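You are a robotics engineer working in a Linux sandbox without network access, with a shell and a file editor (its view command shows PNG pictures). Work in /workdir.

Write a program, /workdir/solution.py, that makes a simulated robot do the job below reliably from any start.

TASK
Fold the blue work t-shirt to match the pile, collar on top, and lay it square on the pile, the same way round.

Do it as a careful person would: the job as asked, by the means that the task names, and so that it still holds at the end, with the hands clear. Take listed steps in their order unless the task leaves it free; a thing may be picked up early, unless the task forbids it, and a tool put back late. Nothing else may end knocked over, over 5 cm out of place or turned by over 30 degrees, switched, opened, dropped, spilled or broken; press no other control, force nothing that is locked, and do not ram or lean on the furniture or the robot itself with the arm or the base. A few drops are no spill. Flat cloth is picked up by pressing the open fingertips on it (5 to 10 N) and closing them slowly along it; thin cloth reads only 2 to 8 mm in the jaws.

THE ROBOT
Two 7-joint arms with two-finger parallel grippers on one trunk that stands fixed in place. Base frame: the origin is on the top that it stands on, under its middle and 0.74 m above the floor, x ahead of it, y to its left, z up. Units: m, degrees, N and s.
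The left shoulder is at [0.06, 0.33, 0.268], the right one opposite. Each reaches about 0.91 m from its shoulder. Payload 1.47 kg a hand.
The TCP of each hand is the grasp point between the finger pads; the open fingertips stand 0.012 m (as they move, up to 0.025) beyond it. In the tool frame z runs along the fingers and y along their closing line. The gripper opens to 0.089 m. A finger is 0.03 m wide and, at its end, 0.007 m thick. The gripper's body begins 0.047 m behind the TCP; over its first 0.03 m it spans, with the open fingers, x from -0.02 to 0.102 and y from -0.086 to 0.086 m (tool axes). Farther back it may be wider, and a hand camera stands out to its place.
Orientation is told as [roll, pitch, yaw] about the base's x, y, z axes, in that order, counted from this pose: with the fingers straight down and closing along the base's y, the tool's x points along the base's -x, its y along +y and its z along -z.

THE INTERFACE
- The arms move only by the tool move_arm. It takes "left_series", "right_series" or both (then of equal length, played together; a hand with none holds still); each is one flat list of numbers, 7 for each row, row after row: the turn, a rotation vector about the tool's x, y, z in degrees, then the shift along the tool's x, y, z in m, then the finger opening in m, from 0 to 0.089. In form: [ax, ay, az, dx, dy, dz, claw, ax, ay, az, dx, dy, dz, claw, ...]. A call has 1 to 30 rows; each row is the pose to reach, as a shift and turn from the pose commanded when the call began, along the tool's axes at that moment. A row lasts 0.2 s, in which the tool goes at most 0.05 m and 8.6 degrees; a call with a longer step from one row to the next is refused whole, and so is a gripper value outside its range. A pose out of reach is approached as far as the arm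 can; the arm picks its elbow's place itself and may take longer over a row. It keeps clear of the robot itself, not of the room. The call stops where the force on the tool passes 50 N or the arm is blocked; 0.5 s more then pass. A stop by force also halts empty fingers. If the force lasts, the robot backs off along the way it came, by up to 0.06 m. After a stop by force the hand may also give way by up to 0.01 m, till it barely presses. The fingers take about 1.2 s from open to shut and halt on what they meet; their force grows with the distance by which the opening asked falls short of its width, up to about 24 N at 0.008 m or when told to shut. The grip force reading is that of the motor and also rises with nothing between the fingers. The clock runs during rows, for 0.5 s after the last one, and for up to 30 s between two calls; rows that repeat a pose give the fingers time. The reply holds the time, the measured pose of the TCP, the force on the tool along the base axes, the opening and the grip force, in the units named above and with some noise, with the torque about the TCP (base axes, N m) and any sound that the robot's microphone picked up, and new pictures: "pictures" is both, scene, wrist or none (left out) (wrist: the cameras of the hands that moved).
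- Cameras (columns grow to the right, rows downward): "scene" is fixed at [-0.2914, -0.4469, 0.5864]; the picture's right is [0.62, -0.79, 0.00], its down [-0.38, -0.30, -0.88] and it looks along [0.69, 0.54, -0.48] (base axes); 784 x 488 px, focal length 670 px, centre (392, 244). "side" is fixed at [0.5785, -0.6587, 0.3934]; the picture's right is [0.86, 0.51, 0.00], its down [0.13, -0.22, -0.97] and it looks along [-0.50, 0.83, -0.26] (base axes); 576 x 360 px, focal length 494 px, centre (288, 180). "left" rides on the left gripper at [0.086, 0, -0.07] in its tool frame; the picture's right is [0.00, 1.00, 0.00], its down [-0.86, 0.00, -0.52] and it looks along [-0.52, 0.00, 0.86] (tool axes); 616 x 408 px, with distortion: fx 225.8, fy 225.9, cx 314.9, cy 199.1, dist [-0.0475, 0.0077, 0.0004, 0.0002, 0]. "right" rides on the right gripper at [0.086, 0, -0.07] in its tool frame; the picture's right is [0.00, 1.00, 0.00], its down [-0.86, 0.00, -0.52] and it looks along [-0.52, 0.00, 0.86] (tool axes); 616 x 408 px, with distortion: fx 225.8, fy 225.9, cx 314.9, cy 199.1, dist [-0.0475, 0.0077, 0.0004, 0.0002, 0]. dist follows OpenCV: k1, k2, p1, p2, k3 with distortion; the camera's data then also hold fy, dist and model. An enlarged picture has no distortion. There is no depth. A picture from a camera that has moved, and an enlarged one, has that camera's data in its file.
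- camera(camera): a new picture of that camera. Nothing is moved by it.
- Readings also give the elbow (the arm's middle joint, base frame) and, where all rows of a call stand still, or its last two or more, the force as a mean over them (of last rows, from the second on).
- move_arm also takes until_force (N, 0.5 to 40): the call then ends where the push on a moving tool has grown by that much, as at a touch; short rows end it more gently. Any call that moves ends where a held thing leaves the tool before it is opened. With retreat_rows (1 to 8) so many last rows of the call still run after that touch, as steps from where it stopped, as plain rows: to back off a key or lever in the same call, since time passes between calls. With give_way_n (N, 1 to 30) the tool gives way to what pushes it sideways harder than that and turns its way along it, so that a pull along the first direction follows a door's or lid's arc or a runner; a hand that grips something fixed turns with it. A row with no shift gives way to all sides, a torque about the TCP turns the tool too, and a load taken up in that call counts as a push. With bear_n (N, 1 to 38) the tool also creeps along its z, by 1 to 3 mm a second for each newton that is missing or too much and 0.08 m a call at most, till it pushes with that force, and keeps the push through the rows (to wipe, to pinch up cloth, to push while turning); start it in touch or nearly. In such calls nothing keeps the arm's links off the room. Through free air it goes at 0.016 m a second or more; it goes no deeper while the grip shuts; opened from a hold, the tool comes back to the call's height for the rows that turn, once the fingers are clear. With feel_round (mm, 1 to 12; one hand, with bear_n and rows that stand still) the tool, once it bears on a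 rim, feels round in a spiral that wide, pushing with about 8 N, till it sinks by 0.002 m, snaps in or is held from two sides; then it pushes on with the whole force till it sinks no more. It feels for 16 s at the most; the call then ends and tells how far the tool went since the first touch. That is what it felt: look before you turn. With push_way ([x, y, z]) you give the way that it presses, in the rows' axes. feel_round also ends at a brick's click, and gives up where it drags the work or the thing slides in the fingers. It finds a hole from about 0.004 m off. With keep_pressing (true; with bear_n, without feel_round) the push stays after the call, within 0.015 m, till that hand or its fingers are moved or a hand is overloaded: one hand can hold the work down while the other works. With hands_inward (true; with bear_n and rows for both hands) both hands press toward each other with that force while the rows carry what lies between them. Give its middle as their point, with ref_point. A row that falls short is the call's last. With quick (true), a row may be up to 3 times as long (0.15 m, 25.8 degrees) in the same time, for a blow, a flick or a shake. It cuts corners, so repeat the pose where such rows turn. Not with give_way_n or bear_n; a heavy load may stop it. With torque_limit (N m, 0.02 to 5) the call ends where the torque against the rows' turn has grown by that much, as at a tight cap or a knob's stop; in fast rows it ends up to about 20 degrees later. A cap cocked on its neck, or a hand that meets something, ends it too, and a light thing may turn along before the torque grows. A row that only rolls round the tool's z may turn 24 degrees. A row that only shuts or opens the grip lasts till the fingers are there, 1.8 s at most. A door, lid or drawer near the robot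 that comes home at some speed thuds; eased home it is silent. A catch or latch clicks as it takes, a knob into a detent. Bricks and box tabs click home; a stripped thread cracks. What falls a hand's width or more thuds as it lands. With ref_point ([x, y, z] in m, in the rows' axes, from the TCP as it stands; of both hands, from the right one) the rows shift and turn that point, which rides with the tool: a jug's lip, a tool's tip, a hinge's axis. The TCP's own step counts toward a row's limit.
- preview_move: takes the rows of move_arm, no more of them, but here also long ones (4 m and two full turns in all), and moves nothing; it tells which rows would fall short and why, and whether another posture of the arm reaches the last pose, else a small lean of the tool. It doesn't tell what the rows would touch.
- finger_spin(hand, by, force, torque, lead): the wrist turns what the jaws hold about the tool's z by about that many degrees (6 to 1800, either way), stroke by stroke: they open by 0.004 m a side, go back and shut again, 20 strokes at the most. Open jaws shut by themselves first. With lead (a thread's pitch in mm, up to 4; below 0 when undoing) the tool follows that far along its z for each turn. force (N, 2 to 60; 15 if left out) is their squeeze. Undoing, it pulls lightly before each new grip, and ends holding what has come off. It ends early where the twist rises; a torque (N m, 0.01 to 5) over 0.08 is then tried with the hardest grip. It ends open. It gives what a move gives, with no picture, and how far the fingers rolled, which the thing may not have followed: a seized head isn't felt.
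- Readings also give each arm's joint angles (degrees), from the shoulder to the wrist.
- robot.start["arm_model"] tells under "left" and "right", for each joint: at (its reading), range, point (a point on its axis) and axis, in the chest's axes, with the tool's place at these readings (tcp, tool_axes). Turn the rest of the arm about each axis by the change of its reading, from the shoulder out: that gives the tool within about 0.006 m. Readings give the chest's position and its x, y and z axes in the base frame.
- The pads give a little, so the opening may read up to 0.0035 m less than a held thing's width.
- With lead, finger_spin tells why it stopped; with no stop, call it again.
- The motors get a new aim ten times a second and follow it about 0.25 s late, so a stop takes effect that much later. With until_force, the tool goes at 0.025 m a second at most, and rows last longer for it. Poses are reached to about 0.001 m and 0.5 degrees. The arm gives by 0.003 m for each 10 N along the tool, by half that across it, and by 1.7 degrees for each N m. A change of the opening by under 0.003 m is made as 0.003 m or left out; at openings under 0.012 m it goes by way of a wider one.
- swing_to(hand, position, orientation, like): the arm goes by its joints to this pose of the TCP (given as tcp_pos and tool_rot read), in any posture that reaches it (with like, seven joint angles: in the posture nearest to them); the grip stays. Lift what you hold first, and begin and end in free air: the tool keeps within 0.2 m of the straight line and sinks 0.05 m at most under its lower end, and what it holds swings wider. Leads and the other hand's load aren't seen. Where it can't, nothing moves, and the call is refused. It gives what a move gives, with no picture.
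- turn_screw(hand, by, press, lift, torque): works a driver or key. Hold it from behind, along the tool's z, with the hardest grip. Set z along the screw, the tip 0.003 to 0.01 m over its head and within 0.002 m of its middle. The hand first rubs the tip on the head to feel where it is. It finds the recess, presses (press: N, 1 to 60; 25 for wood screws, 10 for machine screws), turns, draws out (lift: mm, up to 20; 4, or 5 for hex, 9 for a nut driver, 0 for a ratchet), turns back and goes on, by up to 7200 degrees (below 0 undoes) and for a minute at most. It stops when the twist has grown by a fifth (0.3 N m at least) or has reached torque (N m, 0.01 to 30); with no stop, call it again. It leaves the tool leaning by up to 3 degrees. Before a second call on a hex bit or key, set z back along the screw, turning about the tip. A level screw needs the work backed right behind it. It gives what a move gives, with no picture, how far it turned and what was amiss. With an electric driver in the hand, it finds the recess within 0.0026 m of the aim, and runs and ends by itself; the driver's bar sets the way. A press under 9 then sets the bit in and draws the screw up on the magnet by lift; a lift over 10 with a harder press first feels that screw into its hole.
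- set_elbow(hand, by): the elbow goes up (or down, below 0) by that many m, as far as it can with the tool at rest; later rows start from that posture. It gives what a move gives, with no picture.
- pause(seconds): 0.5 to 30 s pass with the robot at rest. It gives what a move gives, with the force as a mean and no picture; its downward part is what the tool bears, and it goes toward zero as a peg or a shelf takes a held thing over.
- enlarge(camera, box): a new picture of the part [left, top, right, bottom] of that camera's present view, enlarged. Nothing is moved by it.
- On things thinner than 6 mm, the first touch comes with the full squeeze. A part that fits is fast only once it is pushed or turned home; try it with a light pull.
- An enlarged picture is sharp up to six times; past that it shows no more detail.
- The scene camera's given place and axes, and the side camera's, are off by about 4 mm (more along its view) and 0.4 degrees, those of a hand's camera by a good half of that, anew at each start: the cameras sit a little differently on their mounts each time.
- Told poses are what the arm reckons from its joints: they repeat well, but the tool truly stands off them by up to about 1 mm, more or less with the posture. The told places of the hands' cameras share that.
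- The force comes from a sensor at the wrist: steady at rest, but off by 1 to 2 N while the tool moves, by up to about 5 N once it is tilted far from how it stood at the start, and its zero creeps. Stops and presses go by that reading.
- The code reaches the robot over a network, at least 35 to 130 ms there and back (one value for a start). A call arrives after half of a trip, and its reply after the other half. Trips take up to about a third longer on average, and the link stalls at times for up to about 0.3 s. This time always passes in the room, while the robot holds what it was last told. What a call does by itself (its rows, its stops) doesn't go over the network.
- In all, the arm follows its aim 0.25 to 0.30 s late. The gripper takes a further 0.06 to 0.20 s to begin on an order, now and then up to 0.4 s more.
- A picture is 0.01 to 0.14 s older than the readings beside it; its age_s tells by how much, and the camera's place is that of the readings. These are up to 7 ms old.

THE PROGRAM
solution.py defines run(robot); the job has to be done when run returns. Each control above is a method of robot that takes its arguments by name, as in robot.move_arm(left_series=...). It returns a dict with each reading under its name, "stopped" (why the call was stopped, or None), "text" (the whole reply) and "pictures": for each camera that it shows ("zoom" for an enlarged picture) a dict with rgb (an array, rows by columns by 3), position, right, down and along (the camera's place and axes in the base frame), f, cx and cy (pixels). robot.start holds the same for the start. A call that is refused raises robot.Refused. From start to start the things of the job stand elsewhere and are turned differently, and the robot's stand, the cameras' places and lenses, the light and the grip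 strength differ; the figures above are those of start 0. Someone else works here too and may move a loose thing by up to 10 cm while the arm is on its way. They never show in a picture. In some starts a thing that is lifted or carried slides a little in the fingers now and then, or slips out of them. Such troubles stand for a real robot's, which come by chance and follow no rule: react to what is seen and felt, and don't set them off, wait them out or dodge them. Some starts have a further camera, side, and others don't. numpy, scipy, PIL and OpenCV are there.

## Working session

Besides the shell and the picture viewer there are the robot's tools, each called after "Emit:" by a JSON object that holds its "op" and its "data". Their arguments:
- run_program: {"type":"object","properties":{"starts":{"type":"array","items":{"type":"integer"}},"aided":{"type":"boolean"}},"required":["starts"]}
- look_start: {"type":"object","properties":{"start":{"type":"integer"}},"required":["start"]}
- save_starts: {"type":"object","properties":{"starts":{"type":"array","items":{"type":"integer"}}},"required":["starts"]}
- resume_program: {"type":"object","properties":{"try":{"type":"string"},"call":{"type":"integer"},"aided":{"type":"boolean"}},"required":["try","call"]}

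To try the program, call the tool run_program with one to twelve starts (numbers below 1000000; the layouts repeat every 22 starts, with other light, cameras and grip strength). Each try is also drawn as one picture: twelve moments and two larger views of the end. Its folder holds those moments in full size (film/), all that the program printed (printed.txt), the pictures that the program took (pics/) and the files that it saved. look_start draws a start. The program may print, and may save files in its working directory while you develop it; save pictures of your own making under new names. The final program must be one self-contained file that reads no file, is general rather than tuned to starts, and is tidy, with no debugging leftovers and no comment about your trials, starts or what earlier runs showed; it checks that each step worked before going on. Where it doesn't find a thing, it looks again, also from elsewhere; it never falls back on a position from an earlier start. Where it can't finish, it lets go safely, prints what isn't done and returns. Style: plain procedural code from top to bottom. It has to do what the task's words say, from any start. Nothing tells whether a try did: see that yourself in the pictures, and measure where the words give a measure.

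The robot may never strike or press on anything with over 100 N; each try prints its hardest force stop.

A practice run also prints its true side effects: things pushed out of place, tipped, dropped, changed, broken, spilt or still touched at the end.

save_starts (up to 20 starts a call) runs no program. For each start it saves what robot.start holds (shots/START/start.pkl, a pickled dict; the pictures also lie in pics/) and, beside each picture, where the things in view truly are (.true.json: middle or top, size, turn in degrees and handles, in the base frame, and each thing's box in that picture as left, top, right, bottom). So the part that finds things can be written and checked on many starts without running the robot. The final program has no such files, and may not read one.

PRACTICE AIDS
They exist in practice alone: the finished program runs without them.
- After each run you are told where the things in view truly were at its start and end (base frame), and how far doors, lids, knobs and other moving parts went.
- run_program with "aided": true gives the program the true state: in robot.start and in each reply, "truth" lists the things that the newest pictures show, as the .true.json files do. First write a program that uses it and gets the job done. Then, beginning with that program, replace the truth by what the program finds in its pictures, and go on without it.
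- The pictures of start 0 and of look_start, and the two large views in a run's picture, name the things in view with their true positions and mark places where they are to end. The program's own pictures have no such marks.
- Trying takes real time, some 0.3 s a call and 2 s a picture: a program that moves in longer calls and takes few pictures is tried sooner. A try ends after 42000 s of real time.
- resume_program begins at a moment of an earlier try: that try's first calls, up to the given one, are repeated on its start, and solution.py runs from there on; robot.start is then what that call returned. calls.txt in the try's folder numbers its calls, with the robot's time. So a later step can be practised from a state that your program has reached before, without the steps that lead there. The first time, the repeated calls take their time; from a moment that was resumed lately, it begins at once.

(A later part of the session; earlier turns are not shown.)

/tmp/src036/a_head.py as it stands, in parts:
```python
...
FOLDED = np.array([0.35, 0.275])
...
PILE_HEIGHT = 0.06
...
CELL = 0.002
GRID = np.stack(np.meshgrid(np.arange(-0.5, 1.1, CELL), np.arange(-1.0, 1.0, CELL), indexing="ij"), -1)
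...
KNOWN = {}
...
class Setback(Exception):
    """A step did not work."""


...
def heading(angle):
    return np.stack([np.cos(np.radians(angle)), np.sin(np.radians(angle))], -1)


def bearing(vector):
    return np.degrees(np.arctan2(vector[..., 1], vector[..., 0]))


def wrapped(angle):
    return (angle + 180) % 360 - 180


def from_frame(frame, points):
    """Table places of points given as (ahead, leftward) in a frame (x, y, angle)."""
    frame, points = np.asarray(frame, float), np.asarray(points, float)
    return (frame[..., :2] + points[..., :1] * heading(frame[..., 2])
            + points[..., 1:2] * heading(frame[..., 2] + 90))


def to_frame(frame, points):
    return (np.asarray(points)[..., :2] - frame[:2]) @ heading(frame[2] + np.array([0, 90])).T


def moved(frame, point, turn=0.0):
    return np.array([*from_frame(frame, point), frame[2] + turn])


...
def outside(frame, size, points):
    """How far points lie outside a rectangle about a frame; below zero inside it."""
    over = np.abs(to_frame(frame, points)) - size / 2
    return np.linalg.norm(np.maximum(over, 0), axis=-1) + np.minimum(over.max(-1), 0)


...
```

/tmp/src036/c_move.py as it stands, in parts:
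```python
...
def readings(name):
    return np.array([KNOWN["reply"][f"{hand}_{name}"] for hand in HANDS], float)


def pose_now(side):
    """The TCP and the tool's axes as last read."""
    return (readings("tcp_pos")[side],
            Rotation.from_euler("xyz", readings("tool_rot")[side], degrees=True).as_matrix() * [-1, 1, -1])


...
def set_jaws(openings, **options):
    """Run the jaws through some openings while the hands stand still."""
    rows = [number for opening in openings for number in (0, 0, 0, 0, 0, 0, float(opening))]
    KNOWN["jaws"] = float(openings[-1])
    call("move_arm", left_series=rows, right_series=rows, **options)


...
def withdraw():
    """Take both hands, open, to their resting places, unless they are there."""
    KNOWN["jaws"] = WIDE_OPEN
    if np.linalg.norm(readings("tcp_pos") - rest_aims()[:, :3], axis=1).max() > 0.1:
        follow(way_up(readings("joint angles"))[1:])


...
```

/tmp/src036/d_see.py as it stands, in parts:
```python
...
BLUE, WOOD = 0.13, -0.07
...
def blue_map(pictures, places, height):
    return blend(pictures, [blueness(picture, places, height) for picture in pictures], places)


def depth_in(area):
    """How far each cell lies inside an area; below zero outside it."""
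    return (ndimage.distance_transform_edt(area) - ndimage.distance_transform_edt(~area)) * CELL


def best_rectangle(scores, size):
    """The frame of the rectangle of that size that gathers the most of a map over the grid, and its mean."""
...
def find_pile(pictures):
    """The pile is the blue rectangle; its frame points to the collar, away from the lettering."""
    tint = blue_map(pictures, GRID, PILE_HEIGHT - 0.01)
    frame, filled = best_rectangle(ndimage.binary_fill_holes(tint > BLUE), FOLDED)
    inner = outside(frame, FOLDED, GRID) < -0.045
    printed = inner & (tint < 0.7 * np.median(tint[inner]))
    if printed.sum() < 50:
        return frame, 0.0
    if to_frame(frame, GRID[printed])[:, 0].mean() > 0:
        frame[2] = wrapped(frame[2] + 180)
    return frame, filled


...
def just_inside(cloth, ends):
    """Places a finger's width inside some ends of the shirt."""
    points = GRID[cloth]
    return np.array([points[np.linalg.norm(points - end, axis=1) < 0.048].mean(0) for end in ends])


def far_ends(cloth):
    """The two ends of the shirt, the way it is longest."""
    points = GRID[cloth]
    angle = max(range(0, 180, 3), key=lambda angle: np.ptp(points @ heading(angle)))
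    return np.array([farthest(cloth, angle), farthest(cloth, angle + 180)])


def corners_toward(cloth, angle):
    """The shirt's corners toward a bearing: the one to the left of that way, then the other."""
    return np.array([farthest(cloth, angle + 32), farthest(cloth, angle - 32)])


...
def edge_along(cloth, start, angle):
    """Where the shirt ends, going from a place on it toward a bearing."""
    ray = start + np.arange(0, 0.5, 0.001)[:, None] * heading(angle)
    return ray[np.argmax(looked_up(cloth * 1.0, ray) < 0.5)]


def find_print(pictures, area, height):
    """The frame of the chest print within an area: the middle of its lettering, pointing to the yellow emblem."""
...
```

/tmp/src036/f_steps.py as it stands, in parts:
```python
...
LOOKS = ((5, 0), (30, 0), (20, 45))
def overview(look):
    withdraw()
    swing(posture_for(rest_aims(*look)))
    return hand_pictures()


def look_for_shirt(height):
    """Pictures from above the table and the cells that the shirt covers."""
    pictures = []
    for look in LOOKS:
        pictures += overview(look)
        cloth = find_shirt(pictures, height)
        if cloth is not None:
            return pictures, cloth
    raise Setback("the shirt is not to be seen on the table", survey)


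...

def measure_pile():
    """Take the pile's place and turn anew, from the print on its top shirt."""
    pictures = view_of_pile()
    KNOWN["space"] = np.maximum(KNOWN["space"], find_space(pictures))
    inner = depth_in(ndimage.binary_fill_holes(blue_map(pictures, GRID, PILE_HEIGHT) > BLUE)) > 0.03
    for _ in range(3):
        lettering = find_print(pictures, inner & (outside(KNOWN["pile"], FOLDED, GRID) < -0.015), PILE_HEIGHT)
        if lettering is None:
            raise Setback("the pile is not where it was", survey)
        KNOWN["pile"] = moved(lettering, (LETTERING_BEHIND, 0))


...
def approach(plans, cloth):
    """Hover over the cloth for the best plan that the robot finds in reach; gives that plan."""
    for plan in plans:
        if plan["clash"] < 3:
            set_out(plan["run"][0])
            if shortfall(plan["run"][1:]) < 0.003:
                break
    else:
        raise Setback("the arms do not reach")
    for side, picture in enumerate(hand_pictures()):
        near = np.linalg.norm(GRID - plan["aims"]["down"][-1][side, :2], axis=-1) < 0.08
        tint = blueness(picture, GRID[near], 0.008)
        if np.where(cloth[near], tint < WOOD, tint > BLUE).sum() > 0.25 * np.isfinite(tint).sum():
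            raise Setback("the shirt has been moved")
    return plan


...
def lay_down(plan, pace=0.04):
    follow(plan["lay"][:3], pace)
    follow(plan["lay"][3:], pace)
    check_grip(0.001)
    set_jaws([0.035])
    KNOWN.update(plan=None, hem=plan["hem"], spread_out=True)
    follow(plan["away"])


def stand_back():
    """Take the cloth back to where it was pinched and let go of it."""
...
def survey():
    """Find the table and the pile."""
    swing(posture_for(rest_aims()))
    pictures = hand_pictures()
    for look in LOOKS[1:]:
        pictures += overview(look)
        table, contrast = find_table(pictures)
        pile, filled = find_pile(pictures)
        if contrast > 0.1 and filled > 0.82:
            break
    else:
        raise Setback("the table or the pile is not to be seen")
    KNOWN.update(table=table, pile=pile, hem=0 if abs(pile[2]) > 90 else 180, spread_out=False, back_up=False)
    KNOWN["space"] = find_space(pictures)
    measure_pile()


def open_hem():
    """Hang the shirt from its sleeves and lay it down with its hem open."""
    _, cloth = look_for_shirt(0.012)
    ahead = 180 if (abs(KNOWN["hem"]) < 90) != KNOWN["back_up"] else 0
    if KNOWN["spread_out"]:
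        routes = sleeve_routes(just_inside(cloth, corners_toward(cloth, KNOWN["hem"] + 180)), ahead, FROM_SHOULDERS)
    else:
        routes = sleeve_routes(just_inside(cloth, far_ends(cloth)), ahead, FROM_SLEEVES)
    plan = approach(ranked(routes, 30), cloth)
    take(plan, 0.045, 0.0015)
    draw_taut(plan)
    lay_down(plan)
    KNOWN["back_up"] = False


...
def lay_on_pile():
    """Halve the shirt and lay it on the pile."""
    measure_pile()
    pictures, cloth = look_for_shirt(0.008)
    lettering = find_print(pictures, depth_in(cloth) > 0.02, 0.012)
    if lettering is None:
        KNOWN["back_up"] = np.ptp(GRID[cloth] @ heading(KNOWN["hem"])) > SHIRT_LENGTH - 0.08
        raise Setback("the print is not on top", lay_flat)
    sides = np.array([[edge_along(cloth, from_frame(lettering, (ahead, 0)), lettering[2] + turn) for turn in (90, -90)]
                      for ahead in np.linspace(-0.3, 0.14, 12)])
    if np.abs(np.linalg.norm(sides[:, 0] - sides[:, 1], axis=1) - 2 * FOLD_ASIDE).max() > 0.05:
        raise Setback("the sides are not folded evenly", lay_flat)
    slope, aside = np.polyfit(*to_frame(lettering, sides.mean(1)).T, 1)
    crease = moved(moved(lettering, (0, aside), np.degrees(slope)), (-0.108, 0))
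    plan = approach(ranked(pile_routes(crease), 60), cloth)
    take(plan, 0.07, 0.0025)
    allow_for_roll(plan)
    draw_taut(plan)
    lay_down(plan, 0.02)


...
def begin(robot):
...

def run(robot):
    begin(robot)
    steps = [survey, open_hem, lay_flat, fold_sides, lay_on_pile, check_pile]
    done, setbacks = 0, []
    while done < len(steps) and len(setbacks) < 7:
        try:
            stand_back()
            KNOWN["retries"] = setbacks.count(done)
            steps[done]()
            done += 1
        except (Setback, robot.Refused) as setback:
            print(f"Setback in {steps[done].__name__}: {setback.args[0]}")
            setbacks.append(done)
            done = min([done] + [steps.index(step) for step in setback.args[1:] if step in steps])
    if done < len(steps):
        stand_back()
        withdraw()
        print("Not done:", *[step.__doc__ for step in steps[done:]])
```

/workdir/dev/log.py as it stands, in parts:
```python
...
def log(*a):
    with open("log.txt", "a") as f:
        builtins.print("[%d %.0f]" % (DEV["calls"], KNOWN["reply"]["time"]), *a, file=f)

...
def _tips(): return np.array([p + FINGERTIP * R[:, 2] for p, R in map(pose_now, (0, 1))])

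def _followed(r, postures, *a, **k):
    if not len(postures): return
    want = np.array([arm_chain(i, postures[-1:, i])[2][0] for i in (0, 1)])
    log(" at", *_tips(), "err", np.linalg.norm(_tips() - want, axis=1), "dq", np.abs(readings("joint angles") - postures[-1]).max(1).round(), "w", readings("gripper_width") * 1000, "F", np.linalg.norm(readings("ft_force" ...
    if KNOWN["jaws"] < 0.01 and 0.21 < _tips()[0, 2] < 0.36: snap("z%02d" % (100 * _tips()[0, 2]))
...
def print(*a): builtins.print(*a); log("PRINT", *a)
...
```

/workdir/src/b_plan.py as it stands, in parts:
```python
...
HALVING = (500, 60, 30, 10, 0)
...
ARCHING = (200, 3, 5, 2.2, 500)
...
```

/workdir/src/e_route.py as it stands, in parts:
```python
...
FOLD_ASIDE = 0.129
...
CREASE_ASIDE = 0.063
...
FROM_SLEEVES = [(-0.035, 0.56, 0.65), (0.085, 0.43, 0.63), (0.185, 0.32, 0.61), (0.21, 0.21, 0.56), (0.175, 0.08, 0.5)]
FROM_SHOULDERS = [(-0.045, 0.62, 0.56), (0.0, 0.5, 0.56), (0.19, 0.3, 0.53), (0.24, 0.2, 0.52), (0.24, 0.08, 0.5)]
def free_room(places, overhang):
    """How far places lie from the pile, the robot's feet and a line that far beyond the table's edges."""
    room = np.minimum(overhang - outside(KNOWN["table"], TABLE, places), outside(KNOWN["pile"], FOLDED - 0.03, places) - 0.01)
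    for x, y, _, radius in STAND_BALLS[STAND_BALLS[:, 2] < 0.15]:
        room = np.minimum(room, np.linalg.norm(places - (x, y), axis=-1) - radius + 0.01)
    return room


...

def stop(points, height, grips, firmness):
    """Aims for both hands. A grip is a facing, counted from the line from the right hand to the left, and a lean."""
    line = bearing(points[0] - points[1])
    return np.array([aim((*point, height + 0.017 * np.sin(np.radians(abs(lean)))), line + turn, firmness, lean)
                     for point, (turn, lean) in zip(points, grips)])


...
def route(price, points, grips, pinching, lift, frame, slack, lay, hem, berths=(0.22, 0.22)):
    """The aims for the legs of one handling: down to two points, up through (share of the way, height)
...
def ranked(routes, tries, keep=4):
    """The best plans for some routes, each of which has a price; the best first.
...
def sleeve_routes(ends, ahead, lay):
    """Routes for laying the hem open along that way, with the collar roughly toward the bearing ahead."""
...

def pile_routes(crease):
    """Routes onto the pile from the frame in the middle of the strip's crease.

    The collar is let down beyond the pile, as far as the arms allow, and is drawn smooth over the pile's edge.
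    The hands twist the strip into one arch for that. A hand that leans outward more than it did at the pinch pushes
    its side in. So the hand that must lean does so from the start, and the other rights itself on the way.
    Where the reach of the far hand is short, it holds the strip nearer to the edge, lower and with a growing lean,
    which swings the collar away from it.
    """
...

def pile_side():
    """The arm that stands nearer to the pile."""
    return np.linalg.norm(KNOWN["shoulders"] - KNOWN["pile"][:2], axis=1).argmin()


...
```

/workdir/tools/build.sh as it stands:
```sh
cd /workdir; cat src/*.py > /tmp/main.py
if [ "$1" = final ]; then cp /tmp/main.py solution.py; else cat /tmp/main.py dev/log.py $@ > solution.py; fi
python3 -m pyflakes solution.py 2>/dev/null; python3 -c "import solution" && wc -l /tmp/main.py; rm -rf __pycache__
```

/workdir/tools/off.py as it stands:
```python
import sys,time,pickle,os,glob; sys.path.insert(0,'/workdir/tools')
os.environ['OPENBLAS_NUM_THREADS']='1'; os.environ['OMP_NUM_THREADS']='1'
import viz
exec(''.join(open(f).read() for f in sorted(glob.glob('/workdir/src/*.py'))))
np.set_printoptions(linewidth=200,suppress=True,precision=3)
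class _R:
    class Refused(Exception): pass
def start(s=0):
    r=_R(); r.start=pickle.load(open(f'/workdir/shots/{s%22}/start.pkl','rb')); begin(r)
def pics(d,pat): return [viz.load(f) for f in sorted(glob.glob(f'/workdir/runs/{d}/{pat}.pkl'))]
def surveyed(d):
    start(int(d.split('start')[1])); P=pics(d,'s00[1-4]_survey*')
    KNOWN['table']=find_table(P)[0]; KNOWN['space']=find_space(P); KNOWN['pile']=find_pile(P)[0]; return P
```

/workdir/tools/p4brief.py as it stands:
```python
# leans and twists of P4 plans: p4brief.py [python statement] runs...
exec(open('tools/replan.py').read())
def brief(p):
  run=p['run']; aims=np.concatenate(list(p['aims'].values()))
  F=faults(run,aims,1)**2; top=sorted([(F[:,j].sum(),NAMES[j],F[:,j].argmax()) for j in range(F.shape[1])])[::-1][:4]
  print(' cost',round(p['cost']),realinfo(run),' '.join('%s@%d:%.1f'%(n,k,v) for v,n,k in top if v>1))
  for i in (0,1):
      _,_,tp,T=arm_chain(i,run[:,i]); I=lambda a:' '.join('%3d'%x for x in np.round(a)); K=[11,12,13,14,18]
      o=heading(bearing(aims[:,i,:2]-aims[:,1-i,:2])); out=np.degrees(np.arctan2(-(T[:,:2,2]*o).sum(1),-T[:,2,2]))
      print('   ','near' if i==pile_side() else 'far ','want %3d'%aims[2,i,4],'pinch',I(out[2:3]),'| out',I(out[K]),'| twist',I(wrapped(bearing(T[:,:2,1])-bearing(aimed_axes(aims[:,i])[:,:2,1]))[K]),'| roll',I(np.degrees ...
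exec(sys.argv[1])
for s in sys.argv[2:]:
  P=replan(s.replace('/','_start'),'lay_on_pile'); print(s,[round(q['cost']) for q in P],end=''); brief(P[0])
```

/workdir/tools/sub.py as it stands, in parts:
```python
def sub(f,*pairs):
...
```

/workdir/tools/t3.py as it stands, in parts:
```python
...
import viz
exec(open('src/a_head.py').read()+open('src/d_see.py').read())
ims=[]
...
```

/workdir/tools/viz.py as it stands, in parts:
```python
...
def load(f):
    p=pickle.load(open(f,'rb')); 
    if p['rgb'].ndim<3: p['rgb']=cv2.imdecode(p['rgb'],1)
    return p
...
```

```bash
cd /workdir && python3 - <<'E'
import sys; sys.path.insert(0,'tools')
from sub import sub
sub('a_head.py','''    """A step did not work."""
''','''    """A step did not work. A second argument names the step to go back to."""


class Impasse(Setback):
    """A step did not work, and there is no way back."""
''')
sub('e_route.py',('def pile_routes','def pile_side'),'''def crease_grips(far, beyond, wider):
    """Ways to hold the strip: the grips at the pinch and the leans over the pile.

    A hand that leans outward more than it did at the pinch pushes its side of the strip in. So a hand that must lean,
    for its reach or to leave room for the other, does so from the start, and the other rights itself on the way.
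    Only a far hand that holds the strip wider is meant to push.
    """
    lean = np.interp(beyond, (-0.1, 0.03), (25, 45))
    manners = [((lean - 500 * wider, lean), (10, 0))] + [((0, -5), (20, 28))] * int(beyond < -0.1)
    for manner, senses in itertools.product(manners, itertools.product((1, -1), repeat=2)):
        first, last = np.roll(manner, far, 0).T * senses
        if last.min() > -30:
            yield [(180 * (side != (senses[side] > 0)), first[side]) for side in (0, 1)], last


def pile_routes(crease):
    """Routes onto the pile from the frame in the middle of the strip's crease.

    The collar is let down beyond the pile, as far as the arms allow, and is drawn smooth over the pile's edge.
    The hands twist the strip into one arch for that. Where the pile's middle is beyond the reach of the far hand,
    it holds the strip nearer to the edge, and lower, which swings the collar away from it.
    """
    pile, far = KNOWN["pile"], 1 - pile_side()
    (ahead, aside), (near_ahead, near_aside) = to_frame(pile, KNOWN["shoulders"][[far, 1 - far]])
    beyond = abs(aside) - np.sqrt(max(0.89 ** 2 - (abs(ahead) + 0.16) ** 2, 0))
    wider, short = np.clip(beyond - CREASE_ASIDE, 0, 0.022), np.clip(beyond - CREASE_ASIDE - 0.022, 0, 0.02) * (ahead < 0)
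    holds = np.sign(aside) * np.roll([CREASE_ASIDE + wider, -CREASE_ASIDE], far)
    touch = np.clip(ahead + np.sqrt(max(0.905 ** 2 - (abs(aside - holds[far]) - short) ** 2, 0)), 0.155, 0.215)
    if abs(near_aside) < FOLDED[1] / 2:
        touch = min(touch, abs(near_ahead) - 0.12)
    lift = [(0, 0.2), (0.08, 0.37), (0.28, 0.425), (0.48, 0.425), (0.67, 0.425), (0.84, 0.425)]
    lay = [(along, PILE_HEIGHT + height, np.ptp(holds) + 0.01) for along, height in
           [(0.006 - touch, 0.355), (-touch, 0.33), (0.028 - touch, 0.27), (0.02 - touch / 2, 0.21), (0.025, 0.15),
            (0.08, 0.1), (0.11, 0.06), (0.132, 0.04), (0.15, 0.025)]]
    shift, dip = short * heading(pile[2] + 90 * np.sign(aside)), (short + wider) / 4
    landing = [(*shift, -dip if side == far else dip, 22 * np.sign(holds[side])) for side in (0, 1)]
    routes = []
    for grips, leans in crease_grips(far, beyond, wider):
        routes.append(route(0, from_frame(crease, np.c_[[0, 0], holds]), grips, HALVING, lift,
                            moved(pile, (0, holds.mean()), 180), np.ptp(holds) - 0.01, lay, pile[2] + 180, (0.26, 0.16)))
        legs = routes[-1]["aims"]
        for aims in legs["lift"][-1:] + legs["apart"] + legs["lay"]:
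            aims[:, 2] += tip_rise(leans) - tip_rise(aims[:, 4])
            aims[:, :4] += np.multiply(landing, np.interp(aims[:, 2].min() - PILE_HEIGHT, (0.1, 0.27), (0, 1)))
            aims[:, 4], aims[:, 5:] = leans, ARCHING
    return routes


''','''def stop(points''','''def tip_rise(lean):
    """How far the middle of a leaning fingertip stands above its lower edge."""
    return 0.017 * np.sin(np.radians(np.abs(lean)))


def stop(points''','height + 0.017 * np.sin(np.radians(abs(lean)))','height + tip_rise(lean)')
sub('d_see.py',('''    """The pile is the blue rectangle''','''    inner = outside(frame'''),'''    """The pile is the blue rectangle with free edges; its frame points to the collar, away from the lettering."""
    tint = blue_map(pictures, GRID, PILE_HEIGHT - 0.01)
    blue = ndimage.binary_fill_holes(tint > BLUE) * 1.0
    frame, _ = best_rectangle(blue - 0.9 * ndimage.gaussian_filter(blue, 0.03 / CELL), FOLDED)
    filled = blue[outside(frame, FOLDED, GRID) < 0].mean()
''')
sub('f_steps.py','raise Setback("the pile is not where it was", survey)','raise Setback("the pile is not where it was")',
'''axis=-1) < 0.08
''','''axis=-1) < 0.08
        near &= outside(KNOWN["pile"], FOLDED, GRID) > 0.025
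''',
', hem=plan["hem"], spread_out=True)',', hem=plan["hem"])',
', pile=pile, hem=0 if abs(pile[2]) > 90 else 180, spread_out=False, back_up=False)',', pile=pile)',
('''    ahead = 180 if (abs''','''    plan = approach(ranked(routes, 30)'''),'''    free = cloth & (free_room(GRID, 0.1) > 0.04)
    if KNOWN["hem"] is None:
        ends, collar, lay = far_ends(free), KNOWN["pile"][2], FROM_SLEEVES
    else:
        ends, collar, lay = corners_toward(free, KNOWN["hem"] + 180), KNOWN["hem"] + 180, FROM_SHOULDERS
    routes = sleeve_routes(just_inside(free, ends), 0 if abs(wrapped(collar)) < 90 else 180, lay)
''',
'''    KNOWN["back_up"] = False
''','',
('''    measure_pile()
    pictures, cloth = look_for_shirt(0.008)''','''    crease = moved('''),'''    if KNOWN["retries"]:
        survey()
    else:
        measure_pile()
    pictures, cloth = look_for_shirt(0.008)
    for look in LOOKS[1:]:
        lettering = find_print(pictures, depth_in(cloth) > 0.02, 0.012)
        if lettering is not None:
            break
        pictures = overview(look)
    else:
        raise Impasse("the print is not on top")
    sides = np.array([[edge_along(cloth, from_frame(lettering, (ahead, 0)), lettering[2] + turn) for turn in (90, -90)]
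                      for ahead in np.linspace(-0.3, 0.14, 16)])
    widths = np.linalg.norm(sides[:, 0] - sides[:, 1], axis=1)
    even = np.abs(widths - np.median(widths)) < 0.025
    if even.mean() < 0.4 or abs(np.median(widths) - 2 * FOLD_ASIDE) > 0.05:
        raise Impasse("the sides are not folded evenly")
    slope, aside = np.polyfit(*to_frame(lettering, sides[even].mean(1)).T, 1)
''',
'plan=None,\n                 shoulders','plan=None, hem=None,\n                 shoulders',
('def run(robot)',None),'''def give_up():
    """Put down what the hands hold, stand clear and say so."""
    try:
        stand_back()
        withdraw()
    except (Setback, KNOWN["robot"].Refused):
        set_jaws([0.035])
    print("Not done: the shirt is not folded and on the pile.")


def run(robot):
    begin(robot)
    steps = [survey, open_hem, lay_flat, fold_sides, lay_on_pile, check_pile]
    done, setbacks = 0, []
    while done < len(steps):
        try:
            stand_back()
            KNOWN["retries"] = setbacks.count(done)
            steps[done]()
            done += 1
        except (Setback, robot.Refused) as setback:
            print(f"Setback in {steps[done].__name__}: {setback.args[0]}")
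            setbacks.append(done)
            if isinstance(setback, Impasse) or len(setbacks) == 7:
                return give_up()
            done = min([done] + [steps.index(step) for step in setback.args[1:] if step in steps])
''')
E
cat > tools/piles.py <<'E'
# find_pile on first and later overviews
exec(open('/workdir/tools/off.py').read())
for d in sorted(sum([glob.glob('runs/'+p) for p in sys.argv[1].split(',')],[])):
    d=d[5:]; out=[]; fs=sorted(glob.glob(f'runs/{d}/s*lay_on_pile_*T.pkl')); pr=[(f,g) for f,g in zip(fs,fs[1:]) if 'leftT' in f and 'rightT' in g]
    if not pr: continue
    Q=list(map(viz.load,pr[0])); F=Q[0]['known']['pile']
    for P in pics(d,'s00[1-4]_survey*'),Q:
        f,fill=find_pile(P); out+=['%4d %4d %4d fill %.2f |'%(*1000*to_frame(F,f),wrapped(f[2]-F[2]),fill)]
    print(d,*out)
E
(python3 tools/p4brief.py pass 036/113 036/118 036/125 032/91 031/36 > /tmp/a.txt 2>&1 &  python3 tools/piles.py '03*' > /tmp/c.txt 2>&1; wait); cat /tmp/a.txt /tmp/c.txt
```

```text
036/113 [12, 17, 18, 21] cost 12 dq 2 hard 0.0 0.036 0.064 body 0.068 arms 0.017 Rlean@11:1.4
    far  want   0 pinch  -2 | out   1  -4  -6  -6  -4 | twist   0   0   0   0   0 | roll   1   0  -1   0   0 | err   0
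    near want -20 pinch  20 | out  13  14  16  19  18 | twist   1   0   0   0  -1 | roll   6   6   2   0 -11 | err   1
036/118 [13, 17, 19, 23] cost 13 dq 2 hard 0.0 0.036 0.060 body 0.062 arms 0.017 Rlean@11:2.0
    far  want   0 pinch  -1 | out   3  -2  -5  -5  -4 | twist   0   0   0   0   0 | roll   1   0   0   0   0 | err   0
    near want -20 pinch  20 | out  11  11  14  17  18 | twist   0   0   0   0   0 | roll   6   6   3   1  -3 | err   0
036/125 [13, 15, 20, 21] cost 13 dq 3 hard 0.0 0.076 0.235 body 0.039 arms 0.014 
    far  want  41 pinch  41 | out  53  46  41  38  40 | twist   0   0   0   0   0 | roll   1   0   0   0   0 | err   0
    near want -10 pinch  10 | out  -3  -1   2   1   0 | twist   0  -1   0   0   0 | roll   1   1   0  -1   0 | err   0
032/91 [12, 16, 23, 28] cost 12 dq 2 hard 0.0 0.036 0.062 body 0.068 arms 0.017 Rlean@11:1.4
    far  want   0 pinch  -2 | out   1  -4  -6  -6  -4 | twist   0   0   0   0   0 | roll   1   0  -1   0   0 | err   0
    near want -20 pinch  20 | out  12  13  16  19  21 | twist   0   0   0   0  -1 | roll   6   6   3   0  -8 | err   1
031/36 [10, 14, 15, 20] cost 10 dq 1 hard 0.0 0.036 0.052 body 0.068 arms 0.016 
    far  want   0 pinch  -3 | out  -1  -5  -7  -5  -3 | twist   0   0   0   0   0 | roll   1  -1  -1   0   0 | err   0
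    near want -20 pinch  20 | out  19  20  21  23  25 | twist   1   1   0   0  -1 | roll   7   6   2   0  -2 | err   0
030_start112    4  -10    0 fill 0.97 |    0  -10    1 fill 0.97 |
030_start26   -1   -2    1 fill 0.93 |   -1   -2    1 fill 0.94 |
030_start53   -4   -4    1 fill 0.96 |   60 -490 -123 fill 0.00 |
030_start67   -5   -3    1 fill 0.96 |  -30 -604  -90 fill 0.93 |
030_start69    0   -3    0 fill 0.94 |    0   -3    0 fill 0.95 |
030_start72   -5  -10    2 fill 0.93 |   -5  -10    2 fill 0.93 |
031_start34   -5   24    1 fill 0.95 |  -64 -602  -92 fill 0.00 |
031_start36   -1   -2    0 fill 0.94 |   -3   -3    0 fill 0.95 |
031_start41   -4   -4    1 fill 0.95 | -124 -323  -99 fill 0.00 |
031_start42   -3   -1    0 fill 0.94 |   -3   -1    0 fill 0.94 |
031_start74   -2    0    1 fill 0.95 |   -2    0    1 fill 0.95 |
031_start76   -7   -7    3 fill 0.92 |   -3   -8 -178 fill 0.91 |
032_start115   -7   -5    0 fill 0.96 | -357 -577 -100 fill 0.00 |
032_start134    3  -11   -1 fill 0.98 |    4   -9    0 fill 0.97 |
032_start62   -4   -3    1 fill 0.96 |  -94 -613  -91 fill 0.88 |
032_start89   -3   -4    1 fill 0.96 |  -28 -607  -91 fill 0.87 |
032_start91   -4   -2    0 fill 0.95 |   -4   -2    0 fill 0.95 |
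032_start94   -5   -9    2 fill 0.92 |   -5   -6    0 fill 0.92 |
036_start110   -9   -2    4 fill 0.94 |   -3    1    0 fill 0.93 |
036_start111   -5   -7    1 fill 0.95 |  -22 -643  -91 fill 0.00 |
036_start113   -4    0    1 fill 0.95 |   -4    0    1 fill 0.96 |
036_start116   -7   -2    4 fill 0.94 |   -2    0    1 fill 0.93 |
036_start117    3   -8    1 fill 0.97 |    3   -4    2 fill 0.97 |
036_start118   -1    0    1 fill 0.94 |   -3    0    0 fill 0.94 |
036_start120   -8   -3    2 fill 0.91 |   -3   -2    0 fill 0.90 |
036_start122   -4   -3    1 fill 0.96 |  -58 -629  -91 fill 0.00 |
036_start125   -3   -3    1 fill 0.95 |  -72 -434 -139 fill 0.00 |
036_start127    3  -11    0 fill 0.98 |    3   -4    1 fill 0.98 |
036_start128   -2   -4    2 fill 0.96 |  -53 -636  -92 fill 0.00 |
036_start129   -3   -3    0 fill 0.96 | -150 -594  -92 fill 0.89 |
```

```bash
cd /workdir && python3 - <<'E'
import sys; sys.path.insert(0,'tools')
from sub import sub
sub('a_head.py','''

class Impasse(Setback):
    """A step did not work, and there is no way back."""
''','')
sub('f_steps.py',('''    for look in LOOKS[1:]:
        lettering''','''    sides = np.array([[edge'''),'''    lettering = find_print(pictures, depth_in(cloth) > 0.02, 0.012)
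    if lettering is None:
        raise Setback("the print is not on top")
''','raise Impasse(','raise Setback(',
'isinstance(setback, Impasse) or len(setbacks) == 7','setbacks.count(done) == 3 or len(setbacks) == 7',
'''the cells that the shirt covers."""''','''the cells that the shirt covers. A step tried anew takes a further look."""''',
'''        if cloth is not None:
''','''        if cloth is not None and (look != LOOKS[0] or not KNOWN["retries"]):
''')
sub('tools/piles.py',"for P in pics(d,'s00[1-4]_survey*'),Q:","for P in [Q+[viz.load(fs[0])]]:")
sub('dev/log.py','''"w", readings("gripper_width") * 1000, "F",''','''"out", _out(), "w", readings("gripper_width") * 1000, "F",''',
'def _followed(','''def _out():
    t = _tips(); return np.array([np.degrees(np.arctan2(-pose_now(i)[1][:2, 2] @ heading(bearing(t[i] - t[1 - i])), -pose_now(i)[1][2, 2])) for i in (0, 1)]).round()

def _followed(''')
E
python3 tools/piles.py '036*' ; bash tools/build.sh; cat tools/fake4.py | cut -c1-200; timeout 500 python3 tools/fake4.py 036/118 | tail -22 | cut -c1-200
```

```text
036_start110   -3   -2    1 fill 0.95 |
036_start111   -1   -3    0 fill 0.95 |
036_start113   -4    0    1 fill 0.96 |
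036_start116   -1   -5    1 fill 0.96 |
036_start117   -1   -2    0 fill 0.95 |
036_start118   -3    0    0 fill 0.94 |
036_start120   -3   -4    0 fill 0.96 |
036_start122   -4   -3    1 fill 0.96 |
036_start125   -4   -4    0 fill 0.96 |
036_start127   -1   -4    0 fill 0.96 |
036_start128   -4   -1    0 fill 0.96 |
036_start129   -5   -4    2 fill 0.96 |
1154 /tmp/main.py
# runs the last step of solution.py on the kinematic stand-in: fake4.py 030/69
import sys; d='/workdir/runs/'+sys.argv[1].replace('/','_start'); sys.argv=['x','3']
src=open('/workdir/tools/fake.py').read().replace('/tmp/fake','/tmp/fake'+d[-3:])
exec(src[:src.rindex("S.run(R())")])
import glob,re
def experiment(robot):
    n=re.search(r'\[(\d+) \d+\] == lay_on_pile',open(d+'/log.txt').read()).group(1)
    S.begin(robot); k,sp,_=pickle.load(open(d+f'/known_{n}.pk','rb')); S.KNOWN.update(k,space=np.float64(sp))
    fs=sorted(glob.glob(d+'/s*_lay_on_pile_*T.pkl')); P=[viz.load(f) for f in [(f,g) for f,g in zip(fs,fs[1:]) if 'leftT' in f and 'rightT' in g][0]]
    S.measure_pile=lambda:0; S.overview=lambda look:P; S.hand_pictures=lambda *a:P
    S.lay_on_pile()
S.experiment=experiment; S.run(R()); print(open('log.txt').read())
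[0 0] == lay_on_pile () wall 0
[0 0]   find_print [   0.325    0.162 -111.128]
[0 0]  plans 8 37.6s [13, 17, 18, 19] price 0 7.086282023297315 [ 0.494 -0.174  0.511 -0.309]
[1 0]  at [0.38  0.24  0.525] [ 0.381 -0.24   0.526] err [0. 0.] dq [0. 1.] out [ 0. -1.] w [89. 89.] F [0. 0.]
[4 0]  at [0.303 0.284 0.127] [0.415 0.245 0.135] err [0. 0.] dq [0. 1.] out [ 1. 19.] w [89. 89.] F [0. 0.]
[5 0]   shortfall 0.0
[6 0]  at [0.3   0.285 0.008] [0.414 0.244 0.013] err [0. 0.] dq [0. 0.] out [-1. 20.] w [70. 70.] F [0. 0.]
[7 0]  pinched [0.3   0.285 0.008] [0.414 0.244 0.013] [7. 7.]
[8 0]  at [0.31  0.282 0.198] [0.424 0.244 0.205] err [0. 0.] dq [0. 1.] out [-3. 28.] w [7. 7.] F [0. 0.]
[9 0]  at [ 0.173 -0.227  0.416] [ 0.186 -0.336  0.423] err [0. 0.] dq [3. 2.] out [13. 12.] w [7. 7.] F [0. 0.]
[10 0]  taut 0.116 -> 0.136 lean [14. 15.] w [7. 7.] dF [0. 0.]
[13 0]  at [ 0.275 -0.202  0.272] [ 0.29  -0.332  0.278] err [0. 0.] dq [1. 0.] out [-4. 14.] w [7. 7.] F [0. 0.]
[16 0]  at [ 0.494 -0.175  0.087] [ 0.509 -0.304  0.093] err [0. 0.] dq [1. 1.] out [-4. 17.] w [7. 7.] F [0. 0.]
[18 0]  at [ 0.495 -0.176  0.185] [ 0.512 -0.304  0.189] err [0. 0.] dq [1. 1.] out [-0. 16.] w [35. 35.] F [0. 0.]
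[18 0]    -> lay_on_pile None
[18 0] END wall 39
```

Emit:
{"op": "run_program", "data": {"starts": [135,140,145,138,142,147], "aided": true}}

```text
start 135: the program ran to its end; ended at 319 s after 118 calls; force stops 0; side effects: none; picture: runs/037_start135/film.png
truly, at the start (base frame, m): blue work t-shirt middle [0.293, 0.327, 0.019], its own corners (two of the hem, then the upper outer ends) [[0.279, 0.09, 0.002], [0.301, 0.55, 0.002], [0.243, 0.627, 0.018], [0.28, 0.023, 0.012]], the middle of its top edge [0.209, 0.361, 0.034], 30% lying open; folded work t-shirt middle [0.362, -0.247, 0.049], turned 95.0 degrees; folded work t-shirt middle [0.353, -0.249, 0.029], turned 96.0 degrees; folded work t-shirt middle [0.347, -0.253, 0.009], turned 93.0 degrees
truly, at the end (base frame, m): blue work t-shirt middle [0.377, -0.248, 0.073], its own corners (two of the hem, then the upper outer ends) [[0.257, -0.302, 0.078], [0.24, -0.221, 0.066], [0.272, -0.21, 0.07], [0.281, -0.238, 0.084]], the middle of its top edge [0.193, -0.281, 0.061], 28% lying open

start 140: the program ran to its end; ended at 322 s after 120 calls; force stops 0; side effects: none; picture: runs/037_start140/film.png
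truly, at the start (base frame, m): blue work t-shirt middle [0.283, 0.324, 0.018], its own corners (two of the hem, then the upper outer ends) [[0.195, 0.105, 0.002], [0.36, 0.537, 0.002], [0.333, 0.622, 0.02], [0.182, 0.035, 0.015]], the middle of its top edge [0.196, 0.368, 0.018], 31% lying open; folded work t-shirt middle [0.351, -0.26, 0.049], turned 98.0 degrees; folded work t-shirt middle [0.342, -0.261, 0.029], turned 99.0 degrees; folded work t-shirt middle [0.337, -0.27, 0.009], turned 96.0 degrees
truly, at the end (base frame, m): blue work t-shirt middle [0.365, -0.262, 0.074], its own corners (two of the hem, then the upper outer ends) [[0.242, -0.39, 0.077], [0.237, -0.233, 0.065], [0.285, -0.245, 0.069], [0.298, -0.232, 0.09]], the middle of its top edge [0.185, -0.294, 0.061], 28% lying open

start 145: the program ran to its end; ended at 375 s after 137 calls; force stops 0; side effects: none; picture: runs/037_start145/film.png
truly, at the start (base frame, m): blue work t-shirt middle [0.313, 0.324, 0.018], its own corners (two of the hem, then the upper outer ends) [[0.339, 0.09, 0.002], [0.289, 0.549, 0.002], [0.209, 0.615, 0.016], [0.354, 0.012, 0.017]], the middle of its top edge [0.225, 0.324, 0.028], 31% lying open; folded work t-shirt middle [0.366, -0.266, 0.049], turned 85.0 degrees; folded work t-shirt middle [0.356, -0.255, 0.029], turned 86.0 degrees; folded work t-shirt middle [0.351, -0.257, 0.009], turned 83.0 degrees
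truly, at the end (base frame, m): blue work t-shirt middle [0.381, -0.259, 0.074], its own corners (two of the hem, then the upper outer ends) [[0.242, -0.328, 0.068], [0.26, -0.162, 0.063], [0.297, -0.25, 0.091], [0.301, -0.292, 0.078]], the middle of its top edge [0.204, -0.229, 0.061], 28% lying open
Setback in lay_flat: the right hand does not hold the cloth

start 138: the program ran to its end; ended at 328 s after 123 calls; force stops 0; side effects: none; picture: runs/037_start138/film.png
truly, at the start (base frame, m): blue work t-shirt middle [0.207, -0.007, 0.019], its own corners (two of the hem, then the upper outer ends) [[0.198, -0.244, 0.002], [0.221, 0.219, 0.001], [0.162, 0.295, 0.017], [0.202, -0.311, 0.015]], the middle of its top edge [0.122, 0.013, 0.03], 30% lying open
truly, at the end (base frame, m): blue work t-shirt middle [0.203, -0.571, 0.073], its own corners (two of the hem, then the upper outer ends) [[0.039, -0.644, 0.066], [0.082, -0.455, 0.062], [0.089, -0.552, 0.067], [0.134, -0.564, 0.084]], the middle of its top edge [0.027, -0.568, 0.061], 30% lying open

start 142: the program ran to its end; ended at 455 s after 155 calls; force stops 0; side effects: none; picture: runs/037_start142/film.png
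truly, at the start (base frame, m): blue work t-shirt middle [0.273, -0.003, 0.02], its own corners (two of the hem, then the upper outer ends) [[0.187, -0.225, 0.002], [0.351, 0.211, 0.002], [0.321, 0.3, 0.016], [0.175, -0.293, 0.017]], the middle of its top edge [0.24, 0.03, 0.058], 28% lying open
truly, at the end (base frame, m): blue work t-shirt middle [0.358, -0.079, 0.008], its own corners (two of the hem, then the upper outer ends) [[0.328, -0.433, 0.002], [0.402, -0.428, 0.002], [0.28, 0.103, 0.005], [0.438, 0.08, 0.001]], the middle of its top edge [0.367, 0.224, 0.002], 50% lying open
Setback in lay_on_pile: the arms do not reach
Setback in lay_on_pile: the arms do not reach
Setback in lay_on_pile: the arms do not reach
Not done: the shirt is not folded and on the pile.

start 147: the program ran to its end; ended at 333 s after 111 calls; force stops 0; side effects: work tee is still touched; picture: runs/037_start147/film.png
truly, at the start (base frame, m): blue work t-shirt middle [0.209, 0.049, 0.02], its own corners (two of the hem, then the upper outer ends) [[0.403, -0.089, 0.002], [0.021, 0.173, 0.002], [-0.078, 0.17, 0.024], [0.463, -0.13, 0.013]], the middle of its top edge [0.186, 0.021, 0.041], 29% lying open; folded work t-shirt middle [0.557, -0.352, 0.049], turned 140.0 degrees; folded work t-shirt middle [0.552, -0.36, 0.029], turned 141.0 degrees; folded work t-shirt middle [0.551, -0.366, 0.009], turned 138.0 degrees
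truly, at the end (base frame, m): blue work t-shirt middle [0.24, -0.247, 0.007], its own corners (two of the hem, then the upper outer ends) [[0.328, 0.112, 0.002], [0.198, 0.114, 0.002], [0.287, -0.427, 0.001], [0.148, -0.419, 0.008]], the middle of its top edge [0.222, -0.551, 0.002], 53% lying open
Setback in lay_on_pile: the arms do not reach
Setback in lay_on_pile: it found no way there; nothing moved
Setback in lay_on_pile: it found no way there; nothing moved
Not done: the shirt is not folded and on the pile.
```

```bash
cd /workdir; for s in 142 147; do echo == $s; grep -A200 '== lay_on_pile' runs/037_start$s/log.txt | grep -E 'PRINT|STOP|plans|!!|REFUSED|pinched|crowd' | cut -c1-300; done; grep -B12 -A22 PRINT runs/037_start145/log.txt | grep -E 'PRINT|pinched|corners|taut' | cut -c1-200; python3 tools/packs.py '037*' 440 4 1; python3 tools/strips.py '037*'
```

```text
== 142
[90 236]  plans 2 148.8s [70, 73, 76, 82] price 0 0.5442398545384322 [ 0.292 -0.5    0.293 -0.636]
[94 276]   !! preview_move left hand would fall short row 9, 11, 12 (row 9: the arm would meet the other arm; short by 0.011 m and 1.0 degrees; no clear posture reaches the last pose from here)
[94 276]   !! preview_move right hand would fall short row 9 (row 9: the arm would meet the robot's body; short by 0.032 m and 23.0 degrees; another posture of the arm reaches the last pose)
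[99 288]   !! preview_move left hand would fall short row 9, 10, 11, 12 (row 9: the arm would meet the other arm; short by 0.012 m and 2.0 degrees; no clear posture reaches the last pose from here)
[99 288] PRINT Setback in lay_on_pile: the arms do not reach
[120 323]  plans 2 146.6s [136, 144, 144, 148] price 0 0.3651187345083713 [ 0.293 -0.501  0.294 -0.636]
[120 323] PRINT Setback in lay_on_pile: the arms do not reach
[141 385]  plans 2 149.7s [95, 109, 117, 129] price 0 0.47028647969344206 [ 0.292 -0.499  0.293 -0.635]
[145 425]   !! preview_move left hand would fall short row 9, 12 (row 9: the arm would meet the other arm; short by 0.011 m and 1.0 degrees; no clear posture reaches the last pose from here)
[145 425]   !! preview_move right hand would fall short row 11, 12 (row 11: the arm would meet the other arm; short by 0.02 m and 11.0 degrees; another posture of the arm reaches the last pose)
[149 436]   !! preview_move left hand would fall short row 9, 10, 11, 12 (row 9: the arm would meet the other arm; short by 0.018 m and 3.0 degrees; no clear posture reaches the last pose from here)
[154 451]   !! preview_move left hand would fall short row 9 (row 9: the arm would meet the other arm; short by 0.058 m and 26.0 degrees; no clear posture reaches the last pose from here)
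[154 451]   !! preview_move right hand would fall short row 9 (row 9: the arm would meet the robot's body; short by 0.063 m and 215.0 degrees; another posture of the arm reaches the last pose)
[154 451] PRINT Setback in lay_on_pile: the arms do not reach
[155 455] PRINT Not done: the shirt is not folded and on the pile.
== 147
[90 240]  plans 2 37.9s [27, 35, 37, 48] price 0 49.43013534194583 [ 0.603 -0.193  0.707 -0.282]
[94 282]   !! preview_move left hand would fall short row 2 (row 2: the arm would meet the robot's body; short by 0.016 m and 1.0 degrees; another posture of the arm reaches the last pose)
[98 296]   !! preview_move left hand would fall short row 2 (row 2: the arm would meet the robot's body; short by 0.016 m and 1.0 degrees; another posture of the arm reaches the last pose)
[103 312]   !! preview_move left hand would fall short row 2, 3, 4, 5, 6, 7, 8, 9, 10, 11, 12 (row 2: the arm would meet the robot's body; short by 0.014 m and 1.0 degrees; another posture of the arm reaches the last pose)
[103 312]   !! preview_move right hand would fall short row 5 (row 5: the arm would meet the other arm; short by 0.087 m and 19.0 degrees; another posture of the arm reaches the last pose)
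[108 327]   !! preview_move left hand would fall short row 2, 3, 4 (row 2: the arm would meet the robot's body; short by 0.014 m and 1.0 degrees; another posture of the arm reaches the last pose)
[108 327] PRINT Setback in lay_on_pile: the arms do not reach
[109 327] REFUSED swing_to right [ 15. -17.   2.  80.  -1. 112.  16.] it found no way there; nothing moved
[109 327] PRINT Setback in lay_on_pile: it found no way there; nothing moved
[110 327] REFUSED swing_to right [ 15. -17.   2.  80.  -1. 112.  16.] it found no way there; nothing moved
[110 327] PRINT Setback in lay_on_pile: it found no way there; nothing moved
[111 333] PRINT Not done: the shirt is not folded and on the pile.
[37 88]   corners_toward [[ 0.533  0.449] [ 0.444 -0.002]]
[45 125]  pinched [0.503 0.427 0.004] [0.424 0.032 0.003] [4.  2.4]
[45 125] PRINT Setback in lay_flat: the right hand does not hold the cloth
[56 145]   corners_toward [[0.537 0.446] [0.442 0.003]]
[64 177]  pinched [0.501 0.419 0.004] [0.418 0.044 0.003] [3.6 4. ]
[67 185]  taut 0.384 -> 0.397 lean [42. 52.] w [3.6 3.6] dF [2.2 2.1]
[78 208]   corners_toward [[0.553 0.455] [0.464 0.037]]
stations [-0.39  -0.33  -0.22  -0.112  0.     0.1    0.16 ]
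037_135 held [119 120 117 116 116 124 130] pinch  43 w 8.4 
       laid [149 139 142 142 140 134 130] pinch  74 w 6.5 
037_138 held [133 136 133 132 132 131 132] pinch  60 w 7.9 
       laid [104 121 128 129 133 138 139] pinch  70 w 6.8 
037_140 held [124 124 121 122 125 129 129] pinch  50 w 5.2 
       laid [138 136 128 129 127 125 123] pinch  64 w 6.8 
037_142 laid [129 132 133 129 126 123 120] pinch 353 w 0.0 
       held [114 127 124 126 130 138 139] pinch -353 w 0.0 
037_145 laid [133 139 136 128 128 129 126] pinch  54 w 7.2 
       held [136 137 133 132 132 133 132] pinch  62 w 8.4 
037_147 held [112 114 117 114 112  98 114] pinch -281 w 0.0 
       laid [173 170 163 148 134 138 144] pinch 281 w 0.0 
```

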